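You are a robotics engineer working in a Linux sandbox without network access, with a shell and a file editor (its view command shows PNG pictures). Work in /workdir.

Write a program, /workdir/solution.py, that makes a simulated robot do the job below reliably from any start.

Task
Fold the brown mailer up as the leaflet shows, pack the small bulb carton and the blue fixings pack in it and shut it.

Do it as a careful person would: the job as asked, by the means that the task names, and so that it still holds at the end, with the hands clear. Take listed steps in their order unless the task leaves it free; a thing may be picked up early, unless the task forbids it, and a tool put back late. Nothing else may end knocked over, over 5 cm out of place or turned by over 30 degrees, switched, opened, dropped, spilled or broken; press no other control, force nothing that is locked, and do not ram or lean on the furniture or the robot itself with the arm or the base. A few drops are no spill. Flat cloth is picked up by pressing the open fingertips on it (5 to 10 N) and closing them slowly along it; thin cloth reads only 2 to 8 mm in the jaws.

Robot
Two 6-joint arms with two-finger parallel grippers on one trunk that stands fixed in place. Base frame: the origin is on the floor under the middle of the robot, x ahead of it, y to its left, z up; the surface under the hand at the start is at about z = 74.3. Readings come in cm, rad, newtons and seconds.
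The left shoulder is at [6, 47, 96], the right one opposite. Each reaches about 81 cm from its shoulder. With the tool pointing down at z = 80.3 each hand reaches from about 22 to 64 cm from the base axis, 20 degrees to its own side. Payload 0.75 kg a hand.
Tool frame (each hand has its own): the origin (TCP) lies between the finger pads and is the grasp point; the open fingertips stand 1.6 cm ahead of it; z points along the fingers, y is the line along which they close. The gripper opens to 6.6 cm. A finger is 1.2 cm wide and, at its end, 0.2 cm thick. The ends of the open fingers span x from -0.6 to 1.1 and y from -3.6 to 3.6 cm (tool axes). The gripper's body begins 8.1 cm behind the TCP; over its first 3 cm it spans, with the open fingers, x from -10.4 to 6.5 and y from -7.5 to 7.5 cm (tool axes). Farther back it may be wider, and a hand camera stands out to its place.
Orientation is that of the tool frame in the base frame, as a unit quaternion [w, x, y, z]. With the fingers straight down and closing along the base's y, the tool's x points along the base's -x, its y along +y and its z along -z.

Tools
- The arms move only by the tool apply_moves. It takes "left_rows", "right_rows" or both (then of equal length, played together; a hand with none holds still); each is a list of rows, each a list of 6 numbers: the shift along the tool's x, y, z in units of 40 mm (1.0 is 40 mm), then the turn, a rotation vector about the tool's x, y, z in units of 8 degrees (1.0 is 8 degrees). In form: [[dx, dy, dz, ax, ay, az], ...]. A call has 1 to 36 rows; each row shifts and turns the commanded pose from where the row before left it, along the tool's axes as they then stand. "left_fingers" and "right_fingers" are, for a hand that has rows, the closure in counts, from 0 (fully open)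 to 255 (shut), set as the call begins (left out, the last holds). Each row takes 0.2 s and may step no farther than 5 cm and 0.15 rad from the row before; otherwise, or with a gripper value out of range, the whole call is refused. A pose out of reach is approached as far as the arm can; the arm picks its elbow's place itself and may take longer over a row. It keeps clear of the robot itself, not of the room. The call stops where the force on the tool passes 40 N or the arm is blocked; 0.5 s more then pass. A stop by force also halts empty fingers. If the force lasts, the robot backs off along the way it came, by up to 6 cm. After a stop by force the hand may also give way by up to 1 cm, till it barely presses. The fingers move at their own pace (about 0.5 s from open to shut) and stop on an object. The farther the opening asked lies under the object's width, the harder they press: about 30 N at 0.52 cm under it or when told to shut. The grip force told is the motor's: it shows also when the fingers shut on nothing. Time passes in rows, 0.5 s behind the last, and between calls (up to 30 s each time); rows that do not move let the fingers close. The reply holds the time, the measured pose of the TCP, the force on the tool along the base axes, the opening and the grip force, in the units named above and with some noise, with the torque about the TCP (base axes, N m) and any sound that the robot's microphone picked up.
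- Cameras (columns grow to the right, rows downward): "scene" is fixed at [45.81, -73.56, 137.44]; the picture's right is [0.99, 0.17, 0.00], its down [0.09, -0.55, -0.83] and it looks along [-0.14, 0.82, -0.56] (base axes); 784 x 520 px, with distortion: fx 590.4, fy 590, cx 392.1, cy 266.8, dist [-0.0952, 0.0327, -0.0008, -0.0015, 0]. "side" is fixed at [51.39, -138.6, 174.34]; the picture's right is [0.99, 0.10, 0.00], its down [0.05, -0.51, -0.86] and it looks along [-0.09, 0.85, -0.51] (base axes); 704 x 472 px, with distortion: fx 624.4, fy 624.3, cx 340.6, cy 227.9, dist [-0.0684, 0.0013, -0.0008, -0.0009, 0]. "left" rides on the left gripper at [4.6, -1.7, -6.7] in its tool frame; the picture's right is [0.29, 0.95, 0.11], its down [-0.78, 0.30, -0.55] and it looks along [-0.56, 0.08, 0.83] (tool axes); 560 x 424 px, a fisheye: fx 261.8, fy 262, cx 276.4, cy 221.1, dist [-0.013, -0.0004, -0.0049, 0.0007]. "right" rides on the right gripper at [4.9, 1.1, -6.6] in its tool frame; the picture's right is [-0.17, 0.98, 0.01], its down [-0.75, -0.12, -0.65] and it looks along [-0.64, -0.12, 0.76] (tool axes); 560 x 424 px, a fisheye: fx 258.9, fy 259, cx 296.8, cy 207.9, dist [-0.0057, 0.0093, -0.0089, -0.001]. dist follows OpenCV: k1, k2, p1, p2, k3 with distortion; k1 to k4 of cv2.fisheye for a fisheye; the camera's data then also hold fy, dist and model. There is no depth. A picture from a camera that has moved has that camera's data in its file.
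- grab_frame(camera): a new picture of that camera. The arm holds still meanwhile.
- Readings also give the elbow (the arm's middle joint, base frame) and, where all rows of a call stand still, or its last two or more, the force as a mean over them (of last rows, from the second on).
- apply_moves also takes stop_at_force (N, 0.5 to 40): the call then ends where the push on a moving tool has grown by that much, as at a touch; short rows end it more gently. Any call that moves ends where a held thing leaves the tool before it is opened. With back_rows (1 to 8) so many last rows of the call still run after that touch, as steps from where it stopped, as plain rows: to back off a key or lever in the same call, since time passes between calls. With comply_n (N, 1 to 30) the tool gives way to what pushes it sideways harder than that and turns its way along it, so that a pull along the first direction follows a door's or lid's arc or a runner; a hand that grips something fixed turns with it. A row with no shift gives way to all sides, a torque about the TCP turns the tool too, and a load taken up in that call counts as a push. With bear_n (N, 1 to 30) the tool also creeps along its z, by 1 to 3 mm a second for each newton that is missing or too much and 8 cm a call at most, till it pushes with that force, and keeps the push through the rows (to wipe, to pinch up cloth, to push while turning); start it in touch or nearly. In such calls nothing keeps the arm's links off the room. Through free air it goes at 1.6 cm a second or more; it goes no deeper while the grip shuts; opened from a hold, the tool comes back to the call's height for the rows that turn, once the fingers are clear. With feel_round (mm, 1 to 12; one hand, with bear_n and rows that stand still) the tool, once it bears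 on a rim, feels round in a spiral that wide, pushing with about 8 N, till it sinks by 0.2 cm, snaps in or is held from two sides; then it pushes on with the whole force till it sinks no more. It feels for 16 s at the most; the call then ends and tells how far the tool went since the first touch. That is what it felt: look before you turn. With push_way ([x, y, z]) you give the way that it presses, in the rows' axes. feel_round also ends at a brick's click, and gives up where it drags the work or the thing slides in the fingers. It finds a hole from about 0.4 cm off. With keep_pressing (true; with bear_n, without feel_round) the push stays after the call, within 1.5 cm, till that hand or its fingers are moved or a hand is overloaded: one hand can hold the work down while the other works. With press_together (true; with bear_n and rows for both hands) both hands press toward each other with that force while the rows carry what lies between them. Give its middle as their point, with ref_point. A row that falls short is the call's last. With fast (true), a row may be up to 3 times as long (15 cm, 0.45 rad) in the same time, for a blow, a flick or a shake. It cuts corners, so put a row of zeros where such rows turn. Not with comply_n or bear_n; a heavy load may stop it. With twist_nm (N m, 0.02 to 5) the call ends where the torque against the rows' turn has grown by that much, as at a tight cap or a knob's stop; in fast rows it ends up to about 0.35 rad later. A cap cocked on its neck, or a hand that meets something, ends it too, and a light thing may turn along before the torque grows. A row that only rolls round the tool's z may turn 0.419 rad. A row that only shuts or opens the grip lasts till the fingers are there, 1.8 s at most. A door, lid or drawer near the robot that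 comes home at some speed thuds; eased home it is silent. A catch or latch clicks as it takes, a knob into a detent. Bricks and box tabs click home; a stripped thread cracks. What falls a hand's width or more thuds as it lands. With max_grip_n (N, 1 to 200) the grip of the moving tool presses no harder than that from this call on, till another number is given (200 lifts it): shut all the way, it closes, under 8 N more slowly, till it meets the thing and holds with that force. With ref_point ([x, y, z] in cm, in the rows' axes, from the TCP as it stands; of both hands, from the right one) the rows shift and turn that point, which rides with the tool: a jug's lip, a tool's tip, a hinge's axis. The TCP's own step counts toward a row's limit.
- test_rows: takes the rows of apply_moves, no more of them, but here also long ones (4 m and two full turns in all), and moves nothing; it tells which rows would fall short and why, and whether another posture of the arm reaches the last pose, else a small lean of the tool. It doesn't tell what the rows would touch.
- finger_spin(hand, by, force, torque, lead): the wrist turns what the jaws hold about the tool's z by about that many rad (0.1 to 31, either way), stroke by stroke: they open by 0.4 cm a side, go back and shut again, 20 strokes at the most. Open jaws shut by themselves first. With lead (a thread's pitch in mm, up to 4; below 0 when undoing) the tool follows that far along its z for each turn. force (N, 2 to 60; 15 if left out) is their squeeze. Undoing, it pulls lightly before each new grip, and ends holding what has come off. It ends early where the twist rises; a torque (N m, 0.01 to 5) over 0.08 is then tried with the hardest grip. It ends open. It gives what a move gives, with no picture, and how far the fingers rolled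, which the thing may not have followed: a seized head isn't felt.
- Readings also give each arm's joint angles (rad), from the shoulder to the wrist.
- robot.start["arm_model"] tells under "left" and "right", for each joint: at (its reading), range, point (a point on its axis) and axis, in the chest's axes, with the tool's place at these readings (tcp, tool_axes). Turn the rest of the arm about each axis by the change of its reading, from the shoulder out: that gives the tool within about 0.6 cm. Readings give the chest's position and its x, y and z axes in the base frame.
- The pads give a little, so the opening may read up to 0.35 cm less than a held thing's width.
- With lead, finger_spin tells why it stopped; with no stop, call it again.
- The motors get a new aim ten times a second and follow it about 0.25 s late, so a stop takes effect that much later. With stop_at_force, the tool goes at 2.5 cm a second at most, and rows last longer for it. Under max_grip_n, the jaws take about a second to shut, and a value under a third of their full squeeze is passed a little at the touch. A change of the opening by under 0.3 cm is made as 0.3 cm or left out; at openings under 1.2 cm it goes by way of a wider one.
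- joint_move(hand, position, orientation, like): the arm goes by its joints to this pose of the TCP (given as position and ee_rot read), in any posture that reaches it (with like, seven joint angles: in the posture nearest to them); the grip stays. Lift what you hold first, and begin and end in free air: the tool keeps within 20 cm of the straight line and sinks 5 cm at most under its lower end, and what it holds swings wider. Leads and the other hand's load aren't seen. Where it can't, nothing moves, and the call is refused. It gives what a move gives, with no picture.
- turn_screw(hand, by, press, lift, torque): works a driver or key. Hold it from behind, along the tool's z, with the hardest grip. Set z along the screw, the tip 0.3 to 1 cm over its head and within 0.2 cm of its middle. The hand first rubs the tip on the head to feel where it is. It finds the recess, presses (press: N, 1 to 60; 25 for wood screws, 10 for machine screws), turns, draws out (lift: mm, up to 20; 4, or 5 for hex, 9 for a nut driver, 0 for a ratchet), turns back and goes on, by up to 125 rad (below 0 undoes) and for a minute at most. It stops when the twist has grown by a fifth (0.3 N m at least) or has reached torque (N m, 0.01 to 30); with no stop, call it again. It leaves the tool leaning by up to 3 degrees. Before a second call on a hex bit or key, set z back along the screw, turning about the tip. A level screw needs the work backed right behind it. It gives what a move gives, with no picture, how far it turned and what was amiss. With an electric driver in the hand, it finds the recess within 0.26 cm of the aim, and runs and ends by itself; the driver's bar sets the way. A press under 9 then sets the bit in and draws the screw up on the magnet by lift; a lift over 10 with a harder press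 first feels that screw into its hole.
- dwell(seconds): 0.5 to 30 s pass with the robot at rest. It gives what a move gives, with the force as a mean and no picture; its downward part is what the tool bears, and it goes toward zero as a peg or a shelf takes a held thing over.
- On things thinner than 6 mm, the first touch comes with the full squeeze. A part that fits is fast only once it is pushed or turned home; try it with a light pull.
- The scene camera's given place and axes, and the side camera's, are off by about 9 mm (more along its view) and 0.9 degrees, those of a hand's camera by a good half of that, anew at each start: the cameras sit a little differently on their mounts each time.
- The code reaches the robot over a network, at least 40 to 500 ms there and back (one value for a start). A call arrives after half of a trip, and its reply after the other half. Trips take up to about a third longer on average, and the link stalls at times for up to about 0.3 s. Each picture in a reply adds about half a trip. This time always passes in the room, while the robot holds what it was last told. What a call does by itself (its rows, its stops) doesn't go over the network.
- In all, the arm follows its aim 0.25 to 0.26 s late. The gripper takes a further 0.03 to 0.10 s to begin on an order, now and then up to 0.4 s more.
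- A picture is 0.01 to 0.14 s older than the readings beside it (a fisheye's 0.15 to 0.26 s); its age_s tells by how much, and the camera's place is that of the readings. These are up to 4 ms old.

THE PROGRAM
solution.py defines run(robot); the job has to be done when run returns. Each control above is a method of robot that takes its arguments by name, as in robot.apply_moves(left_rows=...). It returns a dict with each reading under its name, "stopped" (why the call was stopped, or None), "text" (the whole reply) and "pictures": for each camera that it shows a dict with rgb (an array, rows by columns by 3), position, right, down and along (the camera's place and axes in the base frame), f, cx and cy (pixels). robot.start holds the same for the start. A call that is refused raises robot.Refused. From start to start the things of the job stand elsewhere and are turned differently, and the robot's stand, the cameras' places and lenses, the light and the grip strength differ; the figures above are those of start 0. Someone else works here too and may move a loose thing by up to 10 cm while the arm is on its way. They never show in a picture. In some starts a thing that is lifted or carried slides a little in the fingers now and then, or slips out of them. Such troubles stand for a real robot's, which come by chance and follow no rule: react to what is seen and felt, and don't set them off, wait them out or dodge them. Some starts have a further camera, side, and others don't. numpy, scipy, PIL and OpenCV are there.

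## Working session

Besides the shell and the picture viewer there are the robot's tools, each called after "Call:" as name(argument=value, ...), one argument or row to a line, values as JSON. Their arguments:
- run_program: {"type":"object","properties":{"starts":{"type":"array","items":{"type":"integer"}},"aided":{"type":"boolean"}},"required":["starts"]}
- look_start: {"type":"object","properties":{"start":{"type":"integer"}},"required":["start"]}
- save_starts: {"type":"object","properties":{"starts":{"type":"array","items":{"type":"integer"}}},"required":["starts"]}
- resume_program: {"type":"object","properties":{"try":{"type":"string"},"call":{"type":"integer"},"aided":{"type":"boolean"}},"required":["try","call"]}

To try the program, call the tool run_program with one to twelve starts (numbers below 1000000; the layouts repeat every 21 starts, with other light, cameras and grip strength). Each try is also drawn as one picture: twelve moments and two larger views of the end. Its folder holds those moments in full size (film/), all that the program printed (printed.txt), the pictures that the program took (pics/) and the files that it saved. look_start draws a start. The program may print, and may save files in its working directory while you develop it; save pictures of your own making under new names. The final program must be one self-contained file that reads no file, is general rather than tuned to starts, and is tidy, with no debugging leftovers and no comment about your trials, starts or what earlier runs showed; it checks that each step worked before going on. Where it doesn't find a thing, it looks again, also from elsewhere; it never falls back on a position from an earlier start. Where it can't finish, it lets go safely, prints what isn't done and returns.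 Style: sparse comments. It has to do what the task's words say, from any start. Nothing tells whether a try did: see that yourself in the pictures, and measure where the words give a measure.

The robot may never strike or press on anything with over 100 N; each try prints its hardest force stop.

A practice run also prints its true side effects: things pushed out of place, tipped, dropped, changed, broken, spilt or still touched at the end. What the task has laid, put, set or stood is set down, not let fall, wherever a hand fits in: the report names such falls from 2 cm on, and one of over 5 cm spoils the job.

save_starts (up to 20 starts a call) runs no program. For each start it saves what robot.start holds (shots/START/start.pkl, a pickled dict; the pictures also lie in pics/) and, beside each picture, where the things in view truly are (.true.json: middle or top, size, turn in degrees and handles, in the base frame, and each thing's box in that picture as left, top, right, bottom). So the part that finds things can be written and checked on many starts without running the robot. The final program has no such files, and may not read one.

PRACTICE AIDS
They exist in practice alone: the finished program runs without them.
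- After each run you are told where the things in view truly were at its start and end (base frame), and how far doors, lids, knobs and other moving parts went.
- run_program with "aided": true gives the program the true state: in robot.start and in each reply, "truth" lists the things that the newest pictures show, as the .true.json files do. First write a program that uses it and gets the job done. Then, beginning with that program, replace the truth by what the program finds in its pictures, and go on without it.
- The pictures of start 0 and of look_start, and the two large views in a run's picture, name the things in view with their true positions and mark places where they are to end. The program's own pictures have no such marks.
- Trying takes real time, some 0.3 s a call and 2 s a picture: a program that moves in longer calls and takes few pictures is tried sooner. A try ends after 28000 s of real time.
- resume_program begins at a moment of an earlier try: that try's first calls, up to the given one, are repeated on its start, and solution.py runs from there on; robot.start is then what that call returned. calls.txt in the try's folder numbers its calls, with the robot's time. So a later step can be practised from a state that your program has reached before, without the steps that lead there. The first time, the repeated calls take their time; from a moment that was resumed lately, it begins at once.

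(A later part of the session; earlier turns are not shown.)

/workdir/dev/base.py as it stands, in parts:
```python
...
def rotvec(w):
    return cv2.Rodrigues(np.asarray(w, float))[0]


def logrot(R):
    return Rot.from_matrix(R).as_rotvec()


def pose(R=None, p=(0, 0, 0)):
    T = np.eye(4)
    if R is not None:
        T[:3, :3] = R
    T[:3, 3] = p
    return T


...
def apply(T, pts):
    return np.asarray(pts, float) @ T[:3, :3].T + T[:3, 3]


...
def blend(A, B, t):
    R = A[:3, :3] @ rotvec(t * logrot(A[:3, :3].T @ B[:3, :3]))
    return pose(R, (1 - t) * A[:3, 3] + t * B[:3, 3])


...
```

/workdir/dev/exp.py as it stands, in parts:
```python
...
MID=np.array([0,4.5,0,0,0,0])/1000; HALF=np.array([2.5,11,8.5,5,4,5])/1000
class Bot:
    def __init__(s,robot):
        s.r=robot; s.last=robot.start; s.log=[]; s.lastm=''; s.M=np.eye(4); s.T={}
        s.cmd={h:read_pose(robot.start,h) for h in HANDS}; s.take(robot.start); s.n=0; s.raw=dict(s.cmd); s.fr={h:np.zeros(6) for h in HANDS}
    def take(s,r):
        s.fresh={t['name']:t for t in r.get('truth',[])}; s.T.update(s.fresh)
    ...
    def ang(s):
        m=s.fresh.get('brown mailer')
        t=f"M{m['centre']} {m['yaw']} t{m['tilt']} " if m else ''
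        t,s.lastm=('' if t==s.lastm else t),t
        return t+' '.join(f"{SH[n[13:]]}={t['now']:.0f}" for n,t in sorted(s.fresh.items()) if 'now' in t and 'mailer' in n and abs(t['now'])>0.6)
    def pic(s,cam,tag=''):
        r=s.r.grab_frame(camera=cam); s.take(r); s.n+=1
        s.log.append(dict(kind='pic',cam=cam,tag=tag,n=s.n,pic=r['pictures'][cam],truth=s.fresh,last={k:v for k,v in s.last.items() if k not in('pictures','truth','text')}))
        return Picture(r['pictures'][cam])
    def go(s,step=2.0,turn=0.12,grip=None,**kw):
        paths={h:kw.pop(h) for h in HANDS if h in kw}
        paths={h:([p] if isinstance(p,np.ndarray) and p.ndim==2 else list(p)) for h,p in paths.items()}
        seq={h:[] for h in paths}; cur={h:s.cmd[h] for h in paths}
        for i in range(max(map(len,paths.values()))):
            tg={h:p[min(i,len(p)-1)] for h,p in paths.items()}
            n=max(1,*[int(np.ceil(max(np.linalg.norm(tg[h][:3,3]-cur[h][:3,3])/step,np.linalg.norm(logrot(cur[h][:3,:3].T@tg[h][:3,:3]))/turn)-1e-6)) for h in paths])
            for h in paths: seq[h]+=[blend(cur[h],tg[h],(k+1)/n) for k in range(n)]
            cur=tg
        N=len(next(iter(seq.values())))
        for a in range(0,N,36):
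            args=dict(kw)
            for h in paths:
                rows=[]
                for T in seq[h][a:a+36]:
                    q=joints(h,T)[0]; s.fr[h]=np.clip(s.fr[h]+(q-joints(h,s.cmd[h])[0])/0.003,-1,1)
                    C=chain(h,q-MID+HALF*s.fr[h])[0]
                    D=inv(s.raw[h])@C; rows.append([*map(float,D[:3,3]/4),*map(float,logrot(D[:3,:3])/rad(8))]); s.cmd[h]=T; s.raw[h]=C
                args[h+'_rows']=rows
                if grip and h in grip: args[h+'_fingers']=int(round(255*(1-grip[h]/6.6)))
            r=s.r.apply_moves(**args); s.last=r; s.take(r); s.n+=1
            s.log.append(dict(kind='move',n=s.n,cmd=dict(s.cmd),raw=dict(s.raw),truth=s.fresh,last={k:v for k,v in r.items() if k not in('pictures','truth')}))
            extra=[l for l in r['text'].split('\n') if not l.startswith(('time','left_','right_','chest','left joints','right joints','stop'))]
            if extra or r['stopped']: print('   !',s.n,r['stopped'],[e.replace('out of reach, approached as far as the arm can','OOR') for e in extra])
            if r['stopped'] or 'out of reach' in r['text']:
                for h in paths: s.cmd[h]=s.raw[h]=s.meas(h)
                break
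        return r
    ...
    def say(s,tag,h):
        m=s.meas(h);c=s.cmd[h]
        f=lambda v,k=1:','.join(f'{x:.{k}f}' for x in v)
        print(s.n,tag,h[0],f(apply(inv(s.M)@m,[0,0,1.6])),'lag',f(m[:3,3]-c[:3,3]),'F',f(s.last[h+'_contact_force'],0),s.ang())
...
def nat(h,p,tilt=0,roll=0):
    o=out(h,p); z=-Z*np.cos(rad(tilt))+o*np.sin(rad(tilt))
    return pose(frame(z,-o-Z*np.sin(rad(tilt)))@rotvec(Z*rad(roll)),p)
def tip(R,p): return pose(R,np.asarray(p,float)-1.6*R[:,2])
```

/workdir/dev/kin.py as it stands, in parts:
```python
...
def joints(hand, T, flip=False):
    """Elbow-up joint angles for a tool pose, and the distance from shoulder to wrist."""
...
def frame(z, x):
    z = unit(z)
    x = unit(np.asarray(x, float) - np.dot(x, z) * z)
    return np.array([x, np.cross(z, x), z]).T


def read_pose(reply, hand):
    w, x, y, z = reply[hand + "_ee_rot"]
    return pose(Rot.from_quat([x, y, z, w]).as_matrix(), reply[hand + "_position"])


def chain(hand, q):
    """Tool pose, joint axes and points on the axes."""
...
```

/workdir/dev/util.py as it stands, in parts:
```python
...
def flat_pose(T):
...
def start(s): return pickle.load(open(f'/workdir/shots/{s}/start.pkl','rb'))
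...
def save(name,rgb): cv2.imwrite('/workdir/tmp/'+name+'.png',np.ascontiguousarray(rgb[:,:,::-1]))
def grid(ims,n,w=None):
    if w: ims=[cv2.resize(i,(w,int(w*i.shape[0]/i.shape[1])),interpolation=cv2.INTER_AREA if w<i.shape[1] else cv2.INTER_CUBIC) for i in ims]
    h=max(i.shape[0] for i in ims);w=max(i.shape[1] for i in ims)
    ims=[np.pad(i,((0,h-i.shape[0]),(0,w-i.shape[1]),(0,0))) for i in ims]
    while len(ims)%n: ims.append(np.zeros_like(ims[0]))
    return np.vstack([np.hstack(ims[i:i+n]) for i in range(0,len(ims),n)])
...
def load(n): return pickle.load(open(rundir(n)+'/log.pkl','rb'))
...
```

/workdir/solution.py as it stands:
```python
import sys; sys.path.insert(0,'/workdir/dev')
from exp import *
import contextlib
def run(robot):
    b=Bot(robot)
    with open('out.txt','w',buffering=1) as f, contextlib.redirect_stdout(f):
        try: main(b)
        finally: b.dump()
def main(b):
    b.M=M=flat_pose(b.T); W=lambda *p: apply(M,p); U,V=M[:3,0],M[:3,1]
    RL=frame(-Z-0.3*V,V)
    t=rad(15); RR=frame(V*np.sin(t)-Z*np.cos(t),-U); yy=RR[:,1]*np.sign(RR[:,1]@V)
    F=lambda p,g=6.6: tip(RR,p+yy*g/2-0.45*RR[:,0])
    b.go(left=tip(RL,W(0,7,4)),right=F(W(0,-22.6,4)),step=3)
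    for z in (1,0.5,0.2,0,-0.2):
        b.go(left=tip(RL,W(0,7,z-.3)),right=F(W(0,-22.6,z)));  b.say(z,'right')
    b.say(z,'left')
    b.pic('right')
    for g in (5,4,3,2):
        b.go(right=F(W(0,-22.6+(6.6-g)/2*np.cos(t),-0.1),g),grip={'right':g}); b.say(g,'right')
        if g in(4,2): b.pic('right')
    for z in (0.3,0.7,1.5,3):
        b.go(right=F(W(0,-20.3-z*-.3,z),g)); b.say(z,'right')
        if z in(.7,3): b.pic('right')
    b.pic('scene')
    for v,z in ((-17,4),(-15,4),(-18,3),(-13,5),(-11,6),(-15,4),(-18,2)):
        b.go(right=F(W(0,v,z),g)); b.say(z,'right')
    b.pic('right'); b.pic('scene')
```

Call:
run_program(
  starts=[7],
  aided=true,
)

```text
start 7: the program ran to its end; ended at 26 s after 29 calls; force stops 0; side effects: spares box is still touched; spares box right inner is still touched; picture: runs/008_start7/film.png
truly, at the start (base frame, cm): brown mailer middle [37.5, 1.9, 74.7], turned -97.0 degrees; small bulb carton middle [43.1, -37.7, 76.2], turned -83.0 degrees; brown mailer inside top [37.9, 1.8, 74.9], turned -97.0 degrees; blue fixings pack middle [31.7, 23.7, 75.5], turned -77.0 degrees; brown mailer right inner wall middle [35.4, -16.7, 74.7], turned to 0.0 degrees (shut 90.0, open 0.0); brown mailer right wall top middle [35.8, -13.5, 74.7], turned to 0.0 degrees (shut 90.0, open 0.0); brown mailer right outer wall middle [36.2, -10.3, 74.7], turned to -0.0 degrees (shut 90.0, open 0.0); brown mailer left front ear middle [30.7, 14.1, 74.7], turned to -0.0 degrees (shut 90.0, open 0.0); brown mailer right back ear middle [44.4, -10.3, 74.7], turned to 0.0 degrees (shut 90.0, open 0.0); brown mailer left outer wall middle [38.9, 14.0, 74.7], turned to -0.0 degrees (shut 90.0, open 0.0); brown mailer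 left wall top middle [39.3, 17.3, 74.7], turned to 0.0 degrees (shut 90.0, open 0.0); brown mailer left inner wall middle [39.7, 20.4, 74.7], turned to 0.0 degrees (shut 90.0, open 0.0); brown mailer right front ear middle [28.1, -8.5, 74.7], turned to -0.0 degrees (shut 90.0, open 0.0); brown mailer front wall middle [29.3, 2.8, 74.7], turned to 0.0 degrees (shut 90.0, open 0.0); brown mailer left back ear middle [46.9, 12.2, 74.7], turned to 0.0 degrees (shut 90.0, open 0.0); brown mailer right lid wing middle [52.8, -10.3, 74.7], turned to 0.0 degrees (shut 90.0, open 0.0)
truly, at the end (base frame, cm): brown mailer middle [38.0, 1.9, 74.7], turned -95.0 degrees; small bulb carton middle [43.1, -37.7, 76.2], turned -83.0 degrees; brown mailer inside top [38.4, 1.8, 74.9], turned -95.0 degrees; blue fixings pack middle [31.7, 23.7, 75.5], turned -77.0 degrees; brown mailer right inner wall middle [36.6, -16.2, 76.4], turned to 36.7 degrees (shut 90.0, open 0.0); brown mailer right wall top middle [36.8, -13.6, 74.8], turned to -0.7 degrees (shut 90.0, open 0.0); brown mailer left outer wall middle [39.0, 14.1, 74.8], turned to 0.0 degrees (shut 90.0, open 0.0); brown mailer right outer wall middle [37.1, -10.3, 74.8], turned to 0.1 degrees (shut 90.0, open 0.0); brown mailer left wall top middle [39.3, 17.3, 74.8], turned to -0.0 degrees (shut 90.0, open 0.0); brown mailer left front ear middle [30.8, 13.8, 74.8], turned to 0.0 degrees (shut 90.0, open 0.0); brown mailer left back ear middle [47.1, 12.6, 74.8], turned to 0.0 degrees (shut 90.0, open 0.0); brown mailer right front ear middle [29.0, -8.8, 74.8], turned to 0.0 degrees (shut 90.0, open 0.0); brown mailer left inner wall middle [39.5, 20.5, 74.8], turned to -0.0 degrees (shut 90.0, open 0.0); brown mailer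 front wall middle [29.8, 2.5, 74.8], turned to 0.0 degrees (shut 90.0, open 0.0); brown mailer right back ear middle [45.3, -10.1, 74.8], turned to 0.0 degrees (shut 90.0, open 0.0); brown mailer back wall middle [46.3, 1.2, 74.8], turned to -0.0 degrees (shut 90.0, open 0.0)
truly, parts that move: brown mailer right inner wall turns from 90 (shut) to 0 (open) degrees: 0 at the start, 0 to 100.3 on the way, 36.7 at the end; brown mailer right wall top turns from 90 (shut) to 0 (open) degrees: 0 at the start, -0.8 to 14.7 on the way, -0.7 at the end; brown mailer right outer wall turns from 90 (shut) to 0 (open) degrees: -0 at the start, -0 to 1.9 on the way, 0.1 at the end; brown mailer left front ear turns from 90 (shut) to 0 (open) degrees: -0 at the start, -0 to -0 on the way, 0 at the end; brown mailer right back ear turns from 90 (shut) to 0 (open) degrees: 0 at the start, 0 to 0 on the way, 0 at the end; brown mailer left outer wall turns from 90 (shut) to 0 (open) degrees: -0 at the start, -0 to -0 on the way, 0 at the end; brown mailer left wall top turns from 90 (shut) to 0 (open) degrees: 0 at the start, 0 to 0 on the way, -0 at the end; brown mailer left inner wall turns from 90 (shut) to 0 (open) degrees: 0 at the start, 0 to 0 on the way, -0 at the end
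```

```bash
cd /workdir; dev/o -n 4 -w 450 -z 25
```

```text
== runs/008_start7
2 1 r 0.5,-19.2,2.1 lag 0.1,0.2,0.2 F 1,1,3 M[37.6, 1.9, 74.7] -97.0 t0 
3 0.5 r 0.5,-19.2,1.6 lag 0.0,0.2,0.2 F 1,1,2 M[37.6, 1.8, 74.7] -96.0 t0 
4 0.2 r 0.4,-19.3,1.3 lag -0.0,0.1,0.2 F 2,1,2 
5 0 r 0.4,-19.3,1.0 lag -0.0,0.1,0.1 F 2,0,3 
6 -0.2 r 0.4,-19.3,0.8 lag -0.0,0.1,0.2 F 2,0,5 
6 -0.2 l 0.1,7.0,0.9 lag 0.1,0.0,1.4 F -9,12,26 
8 5 r 0.3,-19.4,0.6 lag -0.1,-0.0,0.1 F -2,-2,4 
9 4 r 0.5,-19.4,0.5 lag 0.1,-0.0,0.1 F 0,-1,4 
11 3 r 0.7,-19.9,0.3 lag 0.2,-0.5,0.0 F -2,-6,5 M[37.7, 1.8, 74.7] -96.0 t0 
12 2 r 0.9,-20.3,0.2 lag 0.3,-0.9,0.0 F -2,-8,8 
14 0.3 r 0.9,-20.3,0.3 lag 0.4,-1.1,-0.2 F -1,-7,-4 ro=1
15 0.7 r 0.9,-20.3,0.5 lag 0.3,-1.2,-0.5 F -2,-8,-6 ro=2
17 1.5 r 0.9,-20.2,1.3 lag 0.4,-1.4,-0.5 F -2,-9,-6 ri=4 ro=2 rt=4
18 3 r 0.9,-19.6,3.0 lag 0.4,-1.2,-0.2 F -2,-7,-4 M[37.8, 1.8, 74.7] -96.0 t0 ri=15 rt=15
21 4 r 1.9,-17.9,4.6 lag 1.2,-2.0,0.3 F -10,-20,20 M[38.1, 1.9, 74.7] -94.0 t0 ri=52
22 4 r 1.6,-13.6,5.8 lag 1.1,0.2,1.5 F 1,-3,14 ri=100
23 3 r 1.7,-16.9,5.3 lag 1.2,-0.0,2.0 F -2,-8,20 ri=66 rt=-1
24 5 r 0.4,-12.1,5.3 lag -0.1,-0.0,0.1 F -5,-4,1 M[38.0, 1.9, 74.7] -95.0 t0 ri=58
25 6 r 0.4,-10.1,6.3 lag -0.1,-0.0,0.1 F -5,-6,0 ri=50
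26 4 r 0.3,-14.1,4.2 lag -0.1,-0.0,-0.0 F 6,6,-3 ri=50
27 2 r 0.3,-16.9,2.3 lag -0.2,0.2,0.1 F 6,6,-4 ri=37 rt=-1
8
```

View /workdir/tmp/a.png

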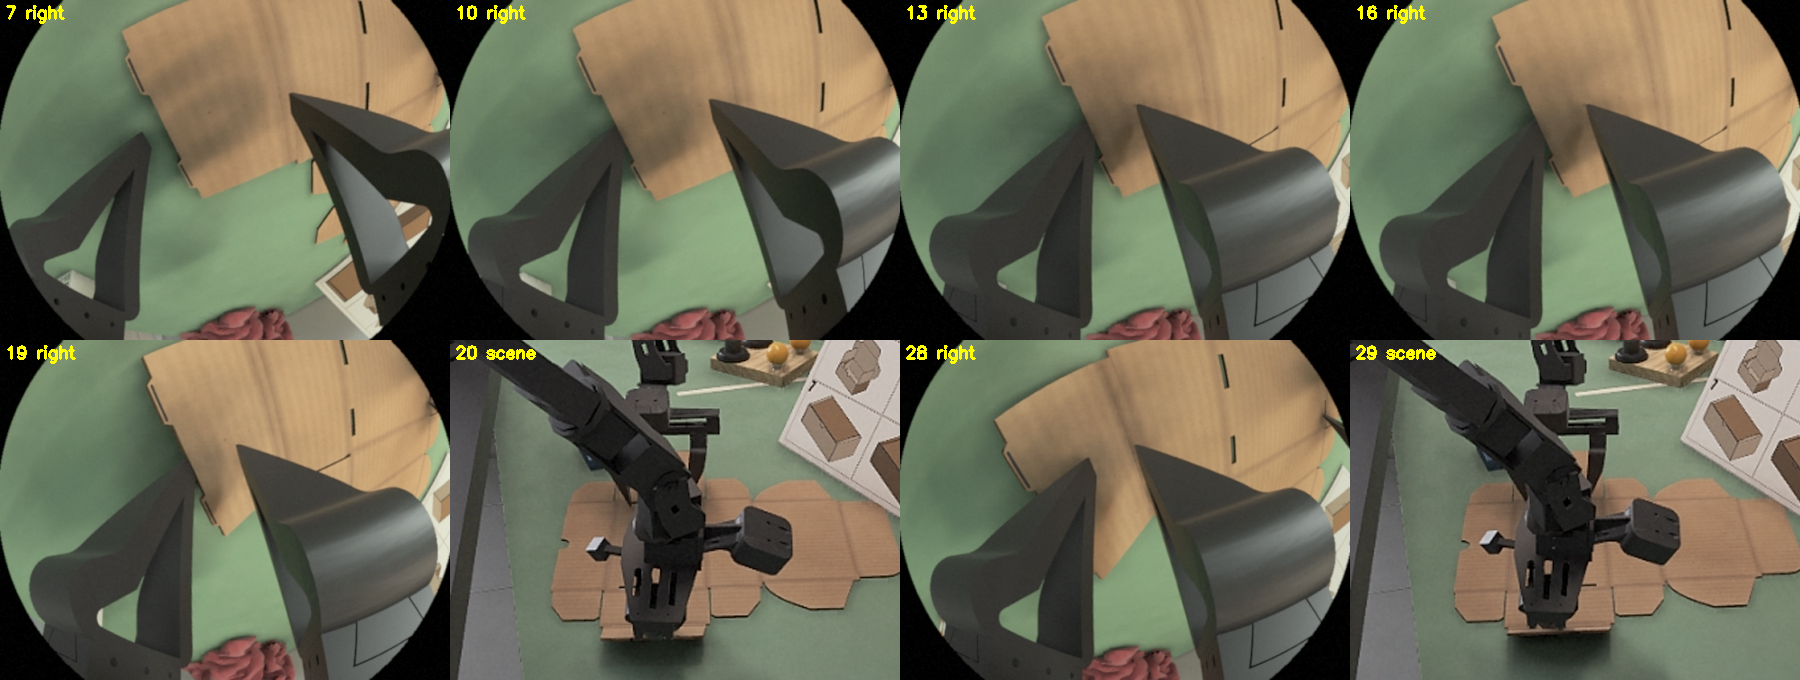

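```bash
cd /workdir; cat dev/head.txt > solution.py; cat >> solution.py <<'E'
def main(b):
    b.M=M=flat_pose(b.T); W=lambda *p: apply(M,p); U,V=M[:3,0],M[:3,1]
    RL=frame(-Z-0.55*V,V)
    def Rr(t): return frame(U*np.sin(rad(t))-Z*np.cos(rad(t)),V)
    def F(p,g=6.6,t=14):
        RR=Rr(t); yy=RR[:,1]*np.sign(RR[:,1]@U); return tip(RR,p+yy*g/2-0.45*RR[:,0])
    v=-3
    b.go(right=nat('right',(35,-15,90),0,90),step=3)
    b.go(left=tip(RL,W(0,7,4)),right=F(W(-12.2,v,4)),step=3)
    for z in (1,0.2,-0.1):
        b.go(left=tip(RL,W(0,7,z+.2)),right=F(W(-12.2,v,z)));  b.say(z,'right')
    b.say(z,'left')
    b.pic('right')
    g=3
    b.go(right=F(W(-12.2+1.75,v,-0.1),g),grip={'right':g}); b.say(g,'right')
    b.go(right=F(W(-9.7,v,-0.1),g)); b.say(g,'right')
    b.pic('right')
    arc=lambda a,r: W(-5.4-r*np.cos(rad(a)),v,r*np.sin(rad(a)))
    for a,r in ((10,4.4),(25,4.6),(40,5),(55,5.2),(70,5.3)):
        b.go(right=F(arc(a,r),g)); b.say(a,'right')
    b.pic('right')
    b.go(right=[F(arc(60,8),g),F(W(-12,v,4),g)]); b.say('rel','right')
    b.go(right=F(W(-11,v,1.5),0,0),grip={'right':0}); b.say('','right')
    for u,z in ((-7,3),(-5,3),(-3,3),(-2,2.5),(-1.5,1.8),(-1.5,1.0)):
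        b.go(right=F(W(u,v,z),0,0)); b.say('push','right')
        b.go(right=F(W(-10,v,2),0,0)); b.say('rel','right')
        if u in (-5,-2):
            b.go(right=F(W(u,v,z),0,0)); b.r.dwell(seconds=8); b.say('hold','right')
            b.go(right=F(W(-10,v,2),0,0)); b.say('rel','right')
            b.take(b.r.dwell(seconds=8)); print(b.ang())
    b.pic('right'); b.pic('scene')
    b.take(b.r.dwell(seconds=20)); print(b.ang())
E
```

```text
(no output)
```

Call:
run_program(
  starts=[7],
  aided=true,
)

```text
start 7: the program ran to its end; ended at 98 s after 40 calls; force stops 0; side effects: spares box is still touched; picture: runs/009_start7/film.png
truly, at the start (base frame, cm): brown mailer middle [37.5, 1.9, 74.7], turned -97.0 degrees; small bulb carton middle [43.1, -37.7, 76.2], turned -83.0 degrees; brown mailer inside top [37.9, 1.8, 74.9], turned -97.0 degrees; blue fixings pack middle [31.7, 23.7, 75.5], turned -77.0 degrees; brown mailer right inner wall middle [35.4, -16.7, 74.7], turned to 0.0 degrees (shut 90.0, open 0.0); brown mailer right wall top middle [35.8, -13.5, 74.7], turned to 0.0 degrees (shut 90.0, open 0.0); brown mailer right outer wall middle [36.2, -10.3, 74.7], turned to -0.0 degrees (shut 90.0, open 0.0); brown mailer left front ear middle [30.7, 14.1, 74.7], turned to -0.0 degrees (shut 90.0, open 0.0); brown mailer right back ear middle [44.4, -10.3, 74.7], turned to 0.0 degrees (shut 90.0, open 0.0); brown mailer left outer wall middle [38.9, 14.0, 74.7], turned to -0.0 degrees (shut 90.0, open 0.0); brown mailer left wall top middle [39.3, 17.3, 74.7], turned to 0.0 degrees (shut 90.0, open 0.0); brown mailer left inner wall middle [39.7, 20.4, 74.7], turned to 0.0 degrees (shut 90.0, open 0.0); brown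 mailer right front ear middle [28.1, -8.5, 74.7], turned to -0.0 degrees (shut 90.0, open 0.0); brown mailer front wall middle [29.3, 2.8, 74.7], turned to 0.0 degrees (shut 90.0, open 0.0); brown mailer left back ear middle [46.9, 12.2, 74.7], turned to 0.0 degrees (shut 90.0, open 0.0); brown mailer right lid wing middle [52.8, -10.3, 74.7], turned to 0.0 degrees (shut 90.0, open 0.0)
truly, at the end (base frame, cm): brown mailer middle [38.1, 1.7, 74.7], turned -95.0 degrees; small bulb carton middle [43.1, -37.7, 76.2], turned -83.0 degrees; brown mailer inside top [38.5, 1.7, 74.9], turned -95.0 degrees; blue fixings pack middle [31.7, 23.7, 75.5], turned -77.0 degrees; brown mailer left outer wall middle [39.2, 13.9, 74.8], turned to 0.0 degrees (shut 90.0, open 0.0); brown mailer front wall middle [29.9, 2.4, 74.8], turned to 1.0 degrees (shut 90.0, open 0.0); brown mailer left wall top middle [39.5, 17.1, 74.8], turned to -0.0 degrees (shut 90.0, open 0.0); brown mailer right front ear middle [29.0, -8.9, 74.8], turned to 0.0 degrees (shut 90.0, open 0.0); brown mailer left front ear middle [31.0, 13.7, 74.8], turned to 0.0 degrees (shut 90.0, open 0.0); brown mailer left back ear middle [47.2, 12.3, 74.8], turned to 0.0 degrees (shut 90.0, open 0.0); brown mailer left inner wall middle [39.8, 20.3, 74.8], turned to -0.0 degrees (shut 90.0, open 0.0); brown mailer back wall middle [46.4, 1.0, 74.8], turned to 0.0 degrees (shut 90.0, open 0.0); brown mailer right outer wall middle [37.0, -10.5, 74.8], turned to 0.0 degrees (shut 90.0, open 0.0); brown mailer right wall top middle [36.7, -13.7, 74.8], turned to -0.0 degrees (shut 90.0, open 0.0); brown mailer left lid wing middle [55.5, 10.5, 74.8], turned to 0.0 degrees (shut 90.0, open 0.0); brown mailer lid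 middle [54.5, 0.2, 74.8], turned to -0.0 degrees (shut 90.0, open 0.0)
truly, parts that move: brown mailer right inner wall turns from 90 (shut) to 0 (open) degrees: 0 at the start, 0 to 0 on the way, 0 at the end; brown mailer right wall top turns from 90 (shut) to 0 (open) degrees: 0 at the start, 0 to 0 on the way, -0 at the end; brown mailer right outer wall turns from 90 (shut) to 0 (open) degrees: -0 at the start, -0 to -0 on the way, 0 at the end; brown mailer left front ear turns from 90 (shut) to 0 (open) degrees: -0 at the start, -0 to -0 on the way, 0 at the end; brown mailer right back ear turns from 90 (shut) to 0 (open) degrees: 0 at the start, 0 to 0 on the way, 0 at the end; brown mailer left outer wall turns from 90 (shut) to 0 (open) degrees: -0 at the start, -0 to -0 on the way, 0 at the end; brown mailer left wall top turns from 90 (shut) to 0 (open) degrees: 0 at the start, 0 to 0 on the way, -0 at the end; brown mailer left inner wall turns from 90 (shut) to 0 (open) degrees: 0 at the start, 0 to 0 on the way, -0 at the end
```

```bash
cd /workdir; dev/o -n 5 -w 360 -z 25
```

```text
== runs/009_start7
3 1 r -8.9,-3.4,1.9 lag 0.1,0.1,0.1 F 0,2,2 M[37.5, 1.9, 74.7] -97.0 t0 
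4 0.2 r -8.9,-3.5,0.9 lag 0.1,-0.1,-0.1 F -2,-5,2 M[37.6, 1.8, 74.7] -96.0 t0 
5 -0.1 r -9.0,-3.7,0.7 lag 0.0,-0.2,-0.0 F -3,-7,4 
5 -0.1 l 0.5,6.9,1.2 lag 0.5,-0.2,1.1 F -7,8,15 
7 3 r -9.4,-3.5,0.3 lag -0.4,-0.0,0.0 F -3,-4,7 M[38.0, 1.8, 74.7] -95.0 t0 
8 3 r -9.4,-3.3,0.3 lag -1.1,0.3,0.1 F -6,-11,4 M[38.1, 1.8, 74.7] -95.0 t0 
10 10 r -9.3,-3.3,0.6 lag -1.0,0.3,-0.5 F -1,5,-7 M[38.1, 1.7, 74.8] -95.0 t0 F=3
11 25 r -7.8,-3.7,1.9 lag 0.3,-0.3,-0.4 F 1,-1,-5 M[38.1, 1.7, 74.7] -95.0 t0 F=1
12 40 r -7.8,-3.6,3.1 lag -0.0,-0.1,-0.5 F 1,0,-3 F=1
13 55 r -6.8,-3.7,4.3 lag 0.1,-0.3,-0.4 F 0,0,-4 F=1
14 70 r -5.6,-3.7,5.0 lag 0.2,-0.3,-0.4 F 1,0,-5 F=1
 ! 16 None ['right hand OOR: row 4 (row 4: joint 6 at its end (1 is at the shoulder); short by 0.9 cm and 0.017 rad)']
16 rel r -9.7,-3.4,5.0 lag 0.0,0.0,0.0 F 1,2,3 F=1
17 r -11.0,-3.8,1.0 lag -0.1,-0.3,-0.5 F -4,-9,2 F=1
18 push r -7.1,-3.9,2.5 lag -0.1,-0.4,-0.5 F -4,-9,1 F=1
19 rel r -10.3,-4.0,1.1 lag -0.3,-0.5,-0.9 F 5,12,-4 F=1
20 push r -5.2,-3.8,2.4 lag -0.2,-0.3,-0.6 F -5,-9,2 F=1
21 rel r -10.4,-3.9,1.0 lag -0.4,-0.3,-1.0 F 5,11,-3 F=1
22 hold r -5.2,-3.9,2.5 lag -0.2,-0.4,-0.5 F -5,-9,2 F=1
23 rel r -10.5,-3.9,1.0 lag -0.5,-0.3,-1.0 F 5,10,-4 F=1
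F=1
24 push r -3.2,-3.8,2.5 lag -0.2,-0.3,-0.5 F -6,-9,2 F=1
25 rel r -10.4,-3.9,1.1 lag -0.4,-0.3,-0.9 F 4,10,-4 F=1
26 push r -2.3,-3.7,1.9 lag -0.3,-0.2,-0.6 F -7,-10,1 F=1
27 rel r -10.4,-3.9,1.1 lag -0.4,-0.3,-0.9 F 4,12,-4 F=1
28 hold r -2.2,-3.8,2.1 lag -0.2,-0.3,-0.4 F -6,-9,1 F=1
29 rel r -10.4,-3.9,1.1 lag -0.4,-0.4,-0.9 F 5,11,-4 F=1
F=1
30 push r -1.7,-3.8,1.5 lag -0.2,-0.3,-0.3 F -6,-9,0 F=1
31 rel r -10.4,-3.9,1.1 lag -0.4,-0.4,-0.9 F 5,10,-4 F=1
32 push r -1.7,-3.8,0.4 lag -0.2,-0.3,-0.6 F -6,-10,2 F=1
33 rel r -10.4,-3.9,1.1 lag -0.4,-0.4,-0.9 F 5,10,-4 F=1
F=1
5
```

```bash
cd /workdir; cat > tmp/a.py <<'E'
import sys; sys.path.insert(0,'dev')
from exp import *
for run,h,ns in ((7,'right',(5,7,8,9,11,13)),(8,'right',(9,12,18,21,22,23)),(8,'left',(2,3,4,6))):
  for e in load(run):
    if e['kind']=='move' and e['n'] in ns:
        qm=joints(h,read_pose(e['last'],h))[0]; T,ax,pt=chain(h,qm); J=np.c_[np.cross(ax,T[:3,3]-pt)/100,ax]
        tau=J@np.r_[e['last'][h+'_contact_force'],e['last'][h+'_torque']]; d=qm-joints(h,e['raw'][h])[0]
        print(run,e['n'],(d*1000).round(0),tau,(tau/d).round(0))
E
python3 tmp/a.py | tr -s ' '
```

```text
7 5 [ -3. -10. -16. -0. 19. -15.] [ 0.26 -4.43 -1.81 -0.01 0.43 -0.07] [-90. 442. 111. 64. 23. 5.]
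7 7 [ 26. -10. -0. -4. 22. -13.] [ 1.57 -1.79 2.56 0.69 2.32 -0.19] [ 61. 181. -26100. -170. 106. 15.]
7 8 [ 40. -17. 15. -6. 10. 8.] [ 2.54 -2.69 3.23 1.05 2.79 0.01] [ 63. 154. 211. -181. 293. 1.]
7 9 [ 52. -15. 11. 6. 23. 18.] [ 3.13 -3.47 4.03 1.21 3.71 0.09] [ 60. 226. 370. 213. 165. 5.]
7 11 [ 65. -18. 16. 13. 22. 16.] [ 4.38 -3.78 5.11 1.93 4.39 0.07] [ 68. 209. 324. 145. 199. 4.]
7 13 [ 29. 15. 7. 8. 13. -10.] [1.12 1.65 2.39 0.77 1.13 0.05] [ 39. 110. 364. 93. 84. -5.]
8 9 [ 1. -8. -8. -4. 3. 4.] [-0.23 -1.16 -0.38 -0.1 0.15 -0.06] [-273. 143. 51. 26. 46. -17.]
8 12 [-21. -12. -1. -8. 13. -5.] [-1.61 -1.99 0.99 -0.68 0.8 -0.17] [ 77. 171. -898. 83. 59. 33.]
8 18 [-28. 15. 15. -7. 10. -5.] [-1.52 2.48 3.34 -0.68 0.98 0.02] [ 53. 162. 224. 101. 102. -4.]
8 21 [-52. -19. 12. -16. 26. -7.] [-3.23 -5.16 3.62 -1.22 3.42 -0.05] [ 63. 268. 301. 75. 134. 7.]
8 22 [-16. -29. -10. 2. 1. 2.] [-1.24 -6.34 -3.31 0.02 -0.23 0.02] [ 78. 220. 327. 10. -154. 16.]
8 23 [-17. -28. -14. -5. 9. -6.] [-1.66 -7.65 -2.52 -0.31 0.64 -0.13] [ 97. 272. 178. 60. 76. 22.]
8 2 [ -1. -11. -8. -1. 10. -4.] [-0.11 -2.8 -1.23 0.08 0.27 -0.06] [ 90. 253. 149. -114. 26. 15.]
8 3 [ -2. -22. -6. 1. 15. -1.] [ 0.05 -5.25 -0.97 0.18 1.38 -0.05] [-27. 241. 169. 349. 91. 34.]
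8 4 [ -3. -28. -6. 1. 22. -1.] [-0.48 -7.68 -1.02 0.15 2.17 -0.02] [152. 276. 176. 223. 97. 27.]
8 6 [ -3. -37. -2. 1. 27. 3.] [ 0.13 -8.74 0.13 0.25 3.38 -0.01] [-37. 236. -59. 183. 123. -4.]
```

```bash
cd /workdir; cat >> dev/exp.py <<'E'
STIFF=np.array([62,240,250,100,140,12.])
def push(h,T,F):
    q=joints(h,T)[0]; _,ax,pt=chain(h,q)
    return chain(h,q+np.cross(ax,apply(T,[0,0,1.6])-pt)@np.asarray(F,float)/100/STIFF)[0]
E
python3 - <<'E'
s=open('solution.py').read()
s=s.replace("-Z*np.cos(rad(t)),V)","-Z*np.cos(rad(t)),-V)").replace("    b.go(right=nat('right',(35,-15,90),0,90),step=3)\n","")
s=s.replace("v=-3","v=-5").replace("W(0,7,","W(0,7.5,").replace("frame(-Z-0.55*V,V)","frame(-Z-0.8*V,V)")
s=s.replace("b.go(right=F(W(-9.7,v,-0.1),g))","b.go(right=push('right',F(W(-11,v,0),g),6*U))")
s=s.replace("""    for a,r in ((10,4.4),(25,4.6),(40,5),(55,5.2),(70,5.3)):
        b.go(right=F(arc(a,r),g)); b.say(a,'right')""","""    for a,f in ((8,6),(15,5),(25,4),(40,3),(55,1),(70,0)):
        b.go(right=push('right',F(arc(a,5.5),g),f*(arc(a,0)-arc(a,1))+2*(arc(a+90,1)-arc(a,0)))); b.say(a,'right')""")
open('solution.py','w').write(s)
E
```

```text
(no output)
```

Call:
run_program(
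  starts=[7],
  aided=true,
)

```text
start 7: the program ran to its end; ended at 97 s after 40 calls; force stops 0; side effects: spares box is still touched; picture: runs/010_start7/film.png
truly, at the start (base frame, cm): brown mailer middle [37.5, 1.9, 74.7], turned -97.0 degrees; small bulb carton middle [43.1, -37.7, 76.2], turned -83.0 degrees; brown mailer inside top [37.9, 1.8, 74.9], turned -97.0 degrees; blue fixings pack middle [31.7, 23.7, 75.5], turned -77.0 degrees; brown mailer right inner wall middle [35.4, -16.7, 74.7], turned to 0.0 degrees (shut 90.0, open 0.0); brown mailer right wall top middle [35.8, -13.5, 74.7], turned to 0.0 degrees (shut 90.0, open 0.0); brown mailer right outer wall middle [36.2, -10.3, 74.7], turned to -0.0 degrees (shut 90.0, open 0.0); brown mailer left front ear middle [30.7, 14.1, 74.7], turned to -0.0 degrees (shut 90.0, open 0.0); brown mailer right back ear middle [44.4, -10.3, 74.7], turned to 0.0 degrees (shut 90.0, open 0.0); brown mailer left outer wall middle [38.9, 14.0, 74.7], turned to -0.0 degrees (shut 90.0, open 0.0); brown mailer left wall top middle [39.3, 17.3, 74.7], turned to 0.0 degrees (shut 90.0, open 0.0); brown mailer left inner wall middle [39.7, 20.4, 74.7], turned to 0.0 degrees (shut 90.0, open 0.0); brown mailer right front ear middle [28.1, -8.5, 74.7], turned to -0.0 degrees (shut 90.0, open 0.0); brown mailer front wall middle [29.3, 2.8, 74.7], turned to 0.0 degrees (shut 90.0, open 0.0); brown mailer left back ear middle [46.9, 12.2, 74.7], turned to 0.0 degrees (shut 90.0, open 0.0); brown mailer right lid wing middle [52.8, -10.3, 74.7], turned to 0.0 degrees (shut 90.0, open 0.0)
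truly, at the end (base frame, cm): brown mailer middle [38.3, 1.5, 74.7], turned -96.0 degrees; small bulb carton middle [43.1, -37.7, 76.2], turned -83.0 degrees; brown mailer inside top [38.7, 1.5, 74.9], turned -96.0 degrees; blue fixings pack middle [31.7, 23.7, 75.5], turned -77.0 degrees; brown mailer left outer wall middle [39.5, 13.7, 74.8], turned to 0.0 degrees (shut 90.0, open 0.0); brown mailer front wall middle [30.1, 2.3, 74.8], turned to 0.0 degrees (shut 90.0, open 0.0); brown mailer left wall top middle [39.8, 16.9, 74.8], turned to -0.0 degrees (shut 90.0, open 0.0); brown mailer right front ear middle [29.1, -9.0, 74.8], turned to 0.0 degrees (shut 90.0, open 0.0); brown mailer left front ear middle [31.3, 13.6, 74.8], turned to 0.0 degrees (shut 90.0, open 0.0); brown mailer left back ear middle [47.6, 12.0, 74.8], turned to 0.0 degrees (shut 90.0, open 0.0); brown mailer left inner wall middle [40.2, 20.1, 74.8], turned to -0.0 degrees (shut 90.0, open 0.0); brown mailer back wall middle [46.6, 0.7, 74.8], turned to -0.0 degrees (shut 90.0, open 0.0); brown mailer right outer wall middle [37.1, -10.7, 74.8], turned to -0.0 degrees (shut 90.0, open 0.0); brown mailer right wall top middle [36.8, -13.9, 74.8], turned to 0.0 degrees (shut 90.0, open 0.0); brown mailer left lid wing middle [55.8, 10.2, 74.8], turned to 0.0 degrees (shut 90.0, open 0.0); brown mailer right inner wall middle [36.5, -17.1, 74.8], turned to -0.0 degrees (shut 90.0, open 0.0)
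truly, parts that move: brown mailer right inner wall turns from 90 (shut) to 0 (open) degrees: 0 at the start, 0 to 0 on the way, -0 at the end; brown mailer right wall top turns from 90 (shut) to 0 (open) degrees: 0 at the start, 0 to 0 on the way, 0 at the end; brown mailer right outer wall turns from 90 (shut) to 0 (open) degrees: -0 at the start, -0 to -0 on the way, -0 at the end; brown mailer left front ear turns from 90 (shut) to 0 (open) degrees: -0 at the start, -0 to -0 on the way, 0 at the end; brown mailer right back ear turns from 90 (shut) to 0 (open) degrees: 0 at the start, 0 to 0 on the way, 0 at the end; brown mailer left outer wall turns from 90 (shut) to 0 (open) degrees: -0 at the start, -0 to -0 on the way, 0 at the end; brown mailer left wall top turns from 90 (shut) to 0 (open) degrees: 0 at the start, 0 to 0 on the way, -0 at the end; brown mailer left inner wall turns from 90 (shut) to 0 (open) degrees: 0 at the start, 0 to 0 on the way, -0 at the end
```

```bash
cd /workdir; dev/o -n 5 -w 360 -z 25
```

```text
== runs/010_start7
2 1 r -9.0,-4.4,1.9 lag 0.1,0.1,0.1 F 2,2,2 M[37.5, 1.9, 74.7] -97.0 t0 
3 0.2 r -8.9,-4.4,1.1 lag 0.1,0.1,0.1 F 1,2,3 M[37.7, 1.6, 74.7] -96.0 t0 
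4 -0.1 r -8.9,-4.5,0.7 lag 0.1,0.0,0.0 F 1,3,3 M[37.8, 1.5, 74.7] -96.0 t0 
4 -0.1 l 0.5,7.2,1.3 lag 0.4,-0.4,1.2 F -8,9,18 
6 3 r -9.3,-4.4,0.6 lag -0.3,0.2,0.3 F -2,-2,8 M[38.0, 1.5, 74.7] -96.0 t0 
7 3 r -8.5,-4.7,0.7 lag -1.2,0.7,0.1 F 0,6,-1 M[38.1, 1.4, 74.7] -95.0 t0 
9 8 r -6.8,-5.6,0.9 lag 0.1,-0.4,-0.5 F 0,0,-5 
10 15 r -7.0,-5.5,1.7 lag 0.1,-0.4,-0.3 F -0,1,-4 
11 25 r -7.0,-5.3,2.4 lag 0.1,-0.2,-0.4 F 1,0,-5 
12 40 r -6.7,-5.2,3.4 lag -0.0,-0.1,-0.5 F 0,0,-5 
13 55 r -6.2,-5.1,4.6 lag 0.0,-0.3,-0.4 F -1,0,-6 
14 70 r -4.9,-5.0,5.4 lag 0.1,-0.2,-0.3 F -0,-1,-4 
16 rel r -10.4,-4.7,4.4 lag 0.1,-0.1,0.0 F 1,2,3 
17 r -10.7,-4.6,1.5 lag 0.3,-0.0,0.0 F -4,-9,2 
18 push r -6.8,-4.7,3.0 lag 0.2,-0.2,-0.0 F -4,-9,1 
19 rel r -10.1,-4.8,1.6 lag -0.1,-0.2,-0.4 F 4,10,-4 
20 push r -4.8,-4.7,3.0 lag 0.2,-0.1,-0.0 F -5,-9,1 
21 rel r -10.0,-4.7,1.5 lag -0.1,-0.2,-0.5 F 5,9,-5 
22 hold r -4.9,-4.7,3.0 lag 0.1,-0.1,0.0 F -6,-9,1 
23 rel r -10.2,-4.7,1.5 lag -0.2,-0.1,-0.5 F 5,11,-4 

24 push r -3.7,-4.5,2.9 lag -0.7,0.1,-0.1 F -12,-16,2 M[38.3, 1.5, 74.7] -96.0 t0 
25 rel r -10.1,-4.7,1.5 lag -0.2,-0.2,-0.5 F 4,10,-3 
26 push r -2.0,-4.6,2.4 lag -0.0,-0.1,-0.1 F -5,-10,1 
27 rel r -10.1,-4.7,1.6 lag -0.1,-0.1,-0.4 F 4,9,-4 
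28 hold r -2.1,-4.7,2.5 lag -0.2,-0.2,-0.0 F -8,-12,1 
29 rel r -10.2,-4.7,1.6 lag -0.2,-0.1,-0.4 F 5,9,-4 

30 push r -1.4,-4.7,2.0 lag 0.1,-0.2,0.2 F -7,-8,2 
31 rel r -10.2,-4.8,1.6 lag -0.2,-0.2,-0.4 F 5,10,-4 
32 push r -1.4,-4.7,1.0 lag 0.1,-0.1,-0.0 F -6,-10,1 
33 rel r -10.1,-4.7,1.6 lag -0.1,-0.2,-0.4 F 3,7,-3 

5
```

```bash
cd /workdir; cat > tmp/a.py <<'E'
import sys; sys.path.insert(0,'dev')
from exp import *
from scipy.optimize import least_squares
ims=[]
for run,s in (('6.6',6),('6.18',18)):
  L=[e for e in load(run) if e['kind']=='move']
  for h in HANDS:
    T0=read_pose(start(s),h)
    C=[T0]+[e['cmd'][h] for e in L]
    qm=np.array([joints(h,read_pose(e['last'],h))[0] for e in L])
    sub=[np.array([joints(h,blend(a,b,t))[0] for t in np.linspace(0,1,7)]) for a,b in zip(C[:-1],C[1:])]
    big=np.array([np.linalg.norm(a[:3,3]-b[:3,3])>3.5 for a,b in zip(C[:-1],C[1:])])
    g=np.array([[0,np.sin(q[1]+.2)*.6+.4*np.sin(q[1]+q[2])-.75,np.sin(q[1]+q[2])-.9,np.sin(q[3])*np.sin(q[4]),np.sin(q[1]+q[2]+q[4]),0] for q in qm])
    def res(x,full=False):
        E=T0@pose(rotvec(x[:3]/1000),x[3:6])@inv(T0)
        qc=np.array([joints(h,E@c)[0] for c in C[1:]]); d=(qm-qc)*1000
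        half=x[6:12]; st=np.zeros(6); S=[]
        for q in sub:
            for dq in np.diff(q,axis=0): st=np.clip(st+dq*1000/half,-1,1)
            S.append(st)
        S=np.array(S)
        mid=np.array([0,x[12],x[13],0,0,0])+g*x[14:20]
        r=d-mid+S*(half+g*x[20:26])
        return (r,S) if full else np.r_[r.ravel(),x[14:]*0.05]
    x=least_squares(res,np.r_[np.zeros(6),2.5,11,8.5,5,4,5,4.5,0,np.zeros(12)],loss='soft_l1',f_scale=2).x
    r,S=res(x,1)
    print(s,h,'rot',x[:3],'to down',logrot(T0[:3,:3].T@np.diag([-1,1,-1.]))*1000,'pos',x[3:6]);print('  half',x[6:12],'mid',x[12:14],'g',x[15:19],'gf',x[21:25],'res',r[big].std(0),r[~big].std(0))
    for j in range(6):
        im=np.full((160,300,3),255,np.uint8)
        for k in (-5,0,5): cv2.line(im,(0,80-8*k),(300,80-8*k),(200,200,200) if k else (0,0,0))
        for i in range(len(r)): cv2.circle(im,(int(10+280*(qm[i,j]-qm[:,j].min())/np.ptp(qm[:,j])),int(80-r[i,j]*8)),2,(255,0,0) if S[i,j]>0 else (0,0,255),-1)
        ims.append(im)
save('a',grid(ims,6))
E
python3 tmp/a.py | tr -s ' '
```

```text
6 left rot [ 6.47 -11.87 -2.23] to down [ 8. -12. -2.] pos [-0.05 -0.1 -0.43]
 half [ 2.53 13.06 6.38 3.61 3.83 3.03] mid [12.04 7.45] g [11.89 18.47 -2.92 5.58] gf [ 8. 2.41 0.62 -0.14] res [1.37 2.47 4.45 5.22 5.3 5.47] [2.11 2.72 3.18 4.42 3.42 5.24]
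6 right rot [-14.56 -5.08 1.23] to down [-14. -8. 6.] pos [-0.03 -0.04 -0.66]
 half [ 2.07 15.66 8.23 3.17 4.42 3.04] mid [13.44 7.45] g [28.04 7.82 -9.23 4.66] gf [ 8.83 5.67 -0.7 -5.95] res [1.92 2.18 3.65 2.19 3.51 2.59] [1.96 2.53 3.99 3.84 4.04 4.5 ]
18 left rot [ 18.23 -12.33 0.99] to down [ 14. -10. -6.] pos [ 0.05 -0.05 -0.88]
 half [ 1.8 13.24 9.33 4.07 4.36 3.85] mid [21.44 6.82] g [ 29.7 -14.92 -8.65 1.26] gf [12.42 18.32 0.58 1.28] res [2.09 2.65 3.28 4.52 3.91 4.84] [2.03 2.1 3.92 2.94 3.31 3.81]
18 right rot [-15.43 -10.51 0.16] to down [-12. -10. 4.] pos [ 0.03 -0.11 -0.71]
 half [ 1.79 14.52 8.74 2.03 4.48 2.55] mid [23.58 3.56] g [29.96 -0.92 -9.73 0.34] gf [20.27 15.89 -2.79 -7.18] res [1.99 2.43 3.27 3.27 3.32 5.08] [1.88 2.14 3.8 4.78 3.96 5.37]
```

```bash
cd /workdir; python3 - <<'E'
s=open('tmp/a.py').read()
i=s.index("    print(s,h,'rot'")
s=s[:i]+"""    P=[]
    for q,rr in zip(qm,r):
        T,ax,pt=chain(h,q); o=out(h,T[:3,3]); B=np.array([o,np.cross(Z,o),Z]); P.append(np.r_[B@(rr@np.cross(ax,T[:3,3]-pt))/100,B@(rr@ax)])
    P=np.array(P); print(s,h,'mm/mrad',P.std(0),'ac',*[np.array([np.corrcoef(P[k:,j],P[:-k,j])[0,1] for j in range(6)]) for k in (1,4)])
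    if h=='left': print(P[:30,1].round(1)); print(P[:30,3].round(0))
"""
exec(s)
E
```

```text
6 left mm/mrad [0.73 0.71 0.93 3.19 3.19 2.76] ac [0.12 0.31 0.34 0.52 0.15 0.24] [0.08 0.02 0.19 0.28 0.12 0.02]
[-1.4 -0.5 -0.2 -1.1 -1.6 -0.3  0.5  0.9  1.  -0.6  0.4 -0.1  0.9 -0.6 -0.4 -0.9 -0.3 -0.3  0.5  0.5  0.1  0.5  0.5  0.4 -0.7 -0.4 -0.3 -0.4  0.7  1. ]
[-5. -6. -3.  3. -1.  1.  1.  0. -5. -5. -3. -6. -2. -4. -5. -5. -2. -2.  2.  1. -1. -4. -1. -1. -6. -2.  1. -2.  3.  0.]
6 right mm/mrad [0.75 0.81 0.99 2.44 3.1  2.53] ac [0.16 0.23 0.41 0.17 0.03 0.19] [ 0.11  0.18 -0.08 -0.04  0.07  0.05]
18 left mm/mrad [0.96 0.83 0.91 2.46 3.53 2.82] ac [0.43 0.47 0.4  0.16 0.19 0.05] [ 0.23  0.05 -0.01  0.05  0.12  0.08]
[ 0.5  1.4  0.4  1.   0.8  0.1 -0.  -0.  -0.1  0.2  1.5  0.3  0.8  0.7 -0.   0.4  0.9  0.8 -0.7  0.6  0.6 -0.5 -0.8 -0.  -0.   0.6 -0.2  0.5  0.8  1.3]
[-4.  0. -0. -1. -1.  5.  1. -0. -5. -1. -1.  0.  3.  3. -3.  2. -1. -1.  2.  1.  1. -2. -6.  1.  2. -4. -2. -4.  3. -0.]
18 right mm/mrad [0.8  0.77 0.94 3.03 3.28 2.98] ac [0.42 0.4  0.37 0.42 0.26 0.16] [-0.15  0.1  -0.11  0.37  0.07  0.15]
```

```bash
cd /workdir; python3 - <<'E'
s=open('dev/exp.py').read()
s=s[:s.index('STIFF=')]+'''STIFF=np.array([62,240,250,100,140,12.])
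def push(h,T,F):
    T=T.copy(); T[3,:3]=F; return T
def clean(T): return pose(T[:3,:3],T[:3,3])
def blendf(A,B,t):
    T=blend(A,B,t); T[3,:3]=(1-t)*A[3,:3]+t*B[3,:3]; return T
def ff(h,T,q,fr):
    _,ax,pt=chain(h,q); g=np.sin(q[1]+.2)*.6+.4*np.sin(q[1]+q[2])-.75
    return np.cross(ax,apply(T,[0,0,1.6])-pt)@T[3,:3]/100/STIFF-np.array([0,17+28*g,6,0,0,0])/1000+fr*np.array([2,13+12*g,7.5,3,4,3])/1000
'''
s=s.replace("seq[h]+=[blend(","seq[h]+=[blendf(").replace("chain(h,q-MID+HALF*s.fr[h])[0]","chain(h,q+ff(h,T,q,s.fr[h]))[0]").replace("/0.003,","/0.005,")
s=s.replace("s.raw=dict(s.cmd);","s.raw={h:pose(np.diag([-1,1,-1.]),T[:3,3]+.65*Z) for h,T in s.cmd.items()};")
open('dev/exp.py','w').write(s)
s=open('solution.py').read()
s=s.replace("F(W(-12.2+1.75,v,-0.1),g),grip","push('',F(W(-12.2+1.75,v,-0.1),g),-2*Z),grip")
s=s.replace("push('right',F(W(-11,v,0),g),6*U)","push('',F(W(-12.2+1.75,v,-0.1),g),5*U-3*Z)")
s=s.replace("((8,6),(15,5),(25,4),(40,3),(55,1),(70,0))","((8,6),(15,6),(25,5),(40,4),(55,2),(70,0))").replace("W(0,7.5,z+.2)","W(0,7.5,z+.4)")
open('solution.py','w').write(s)
E
```

```text
(no output)
```

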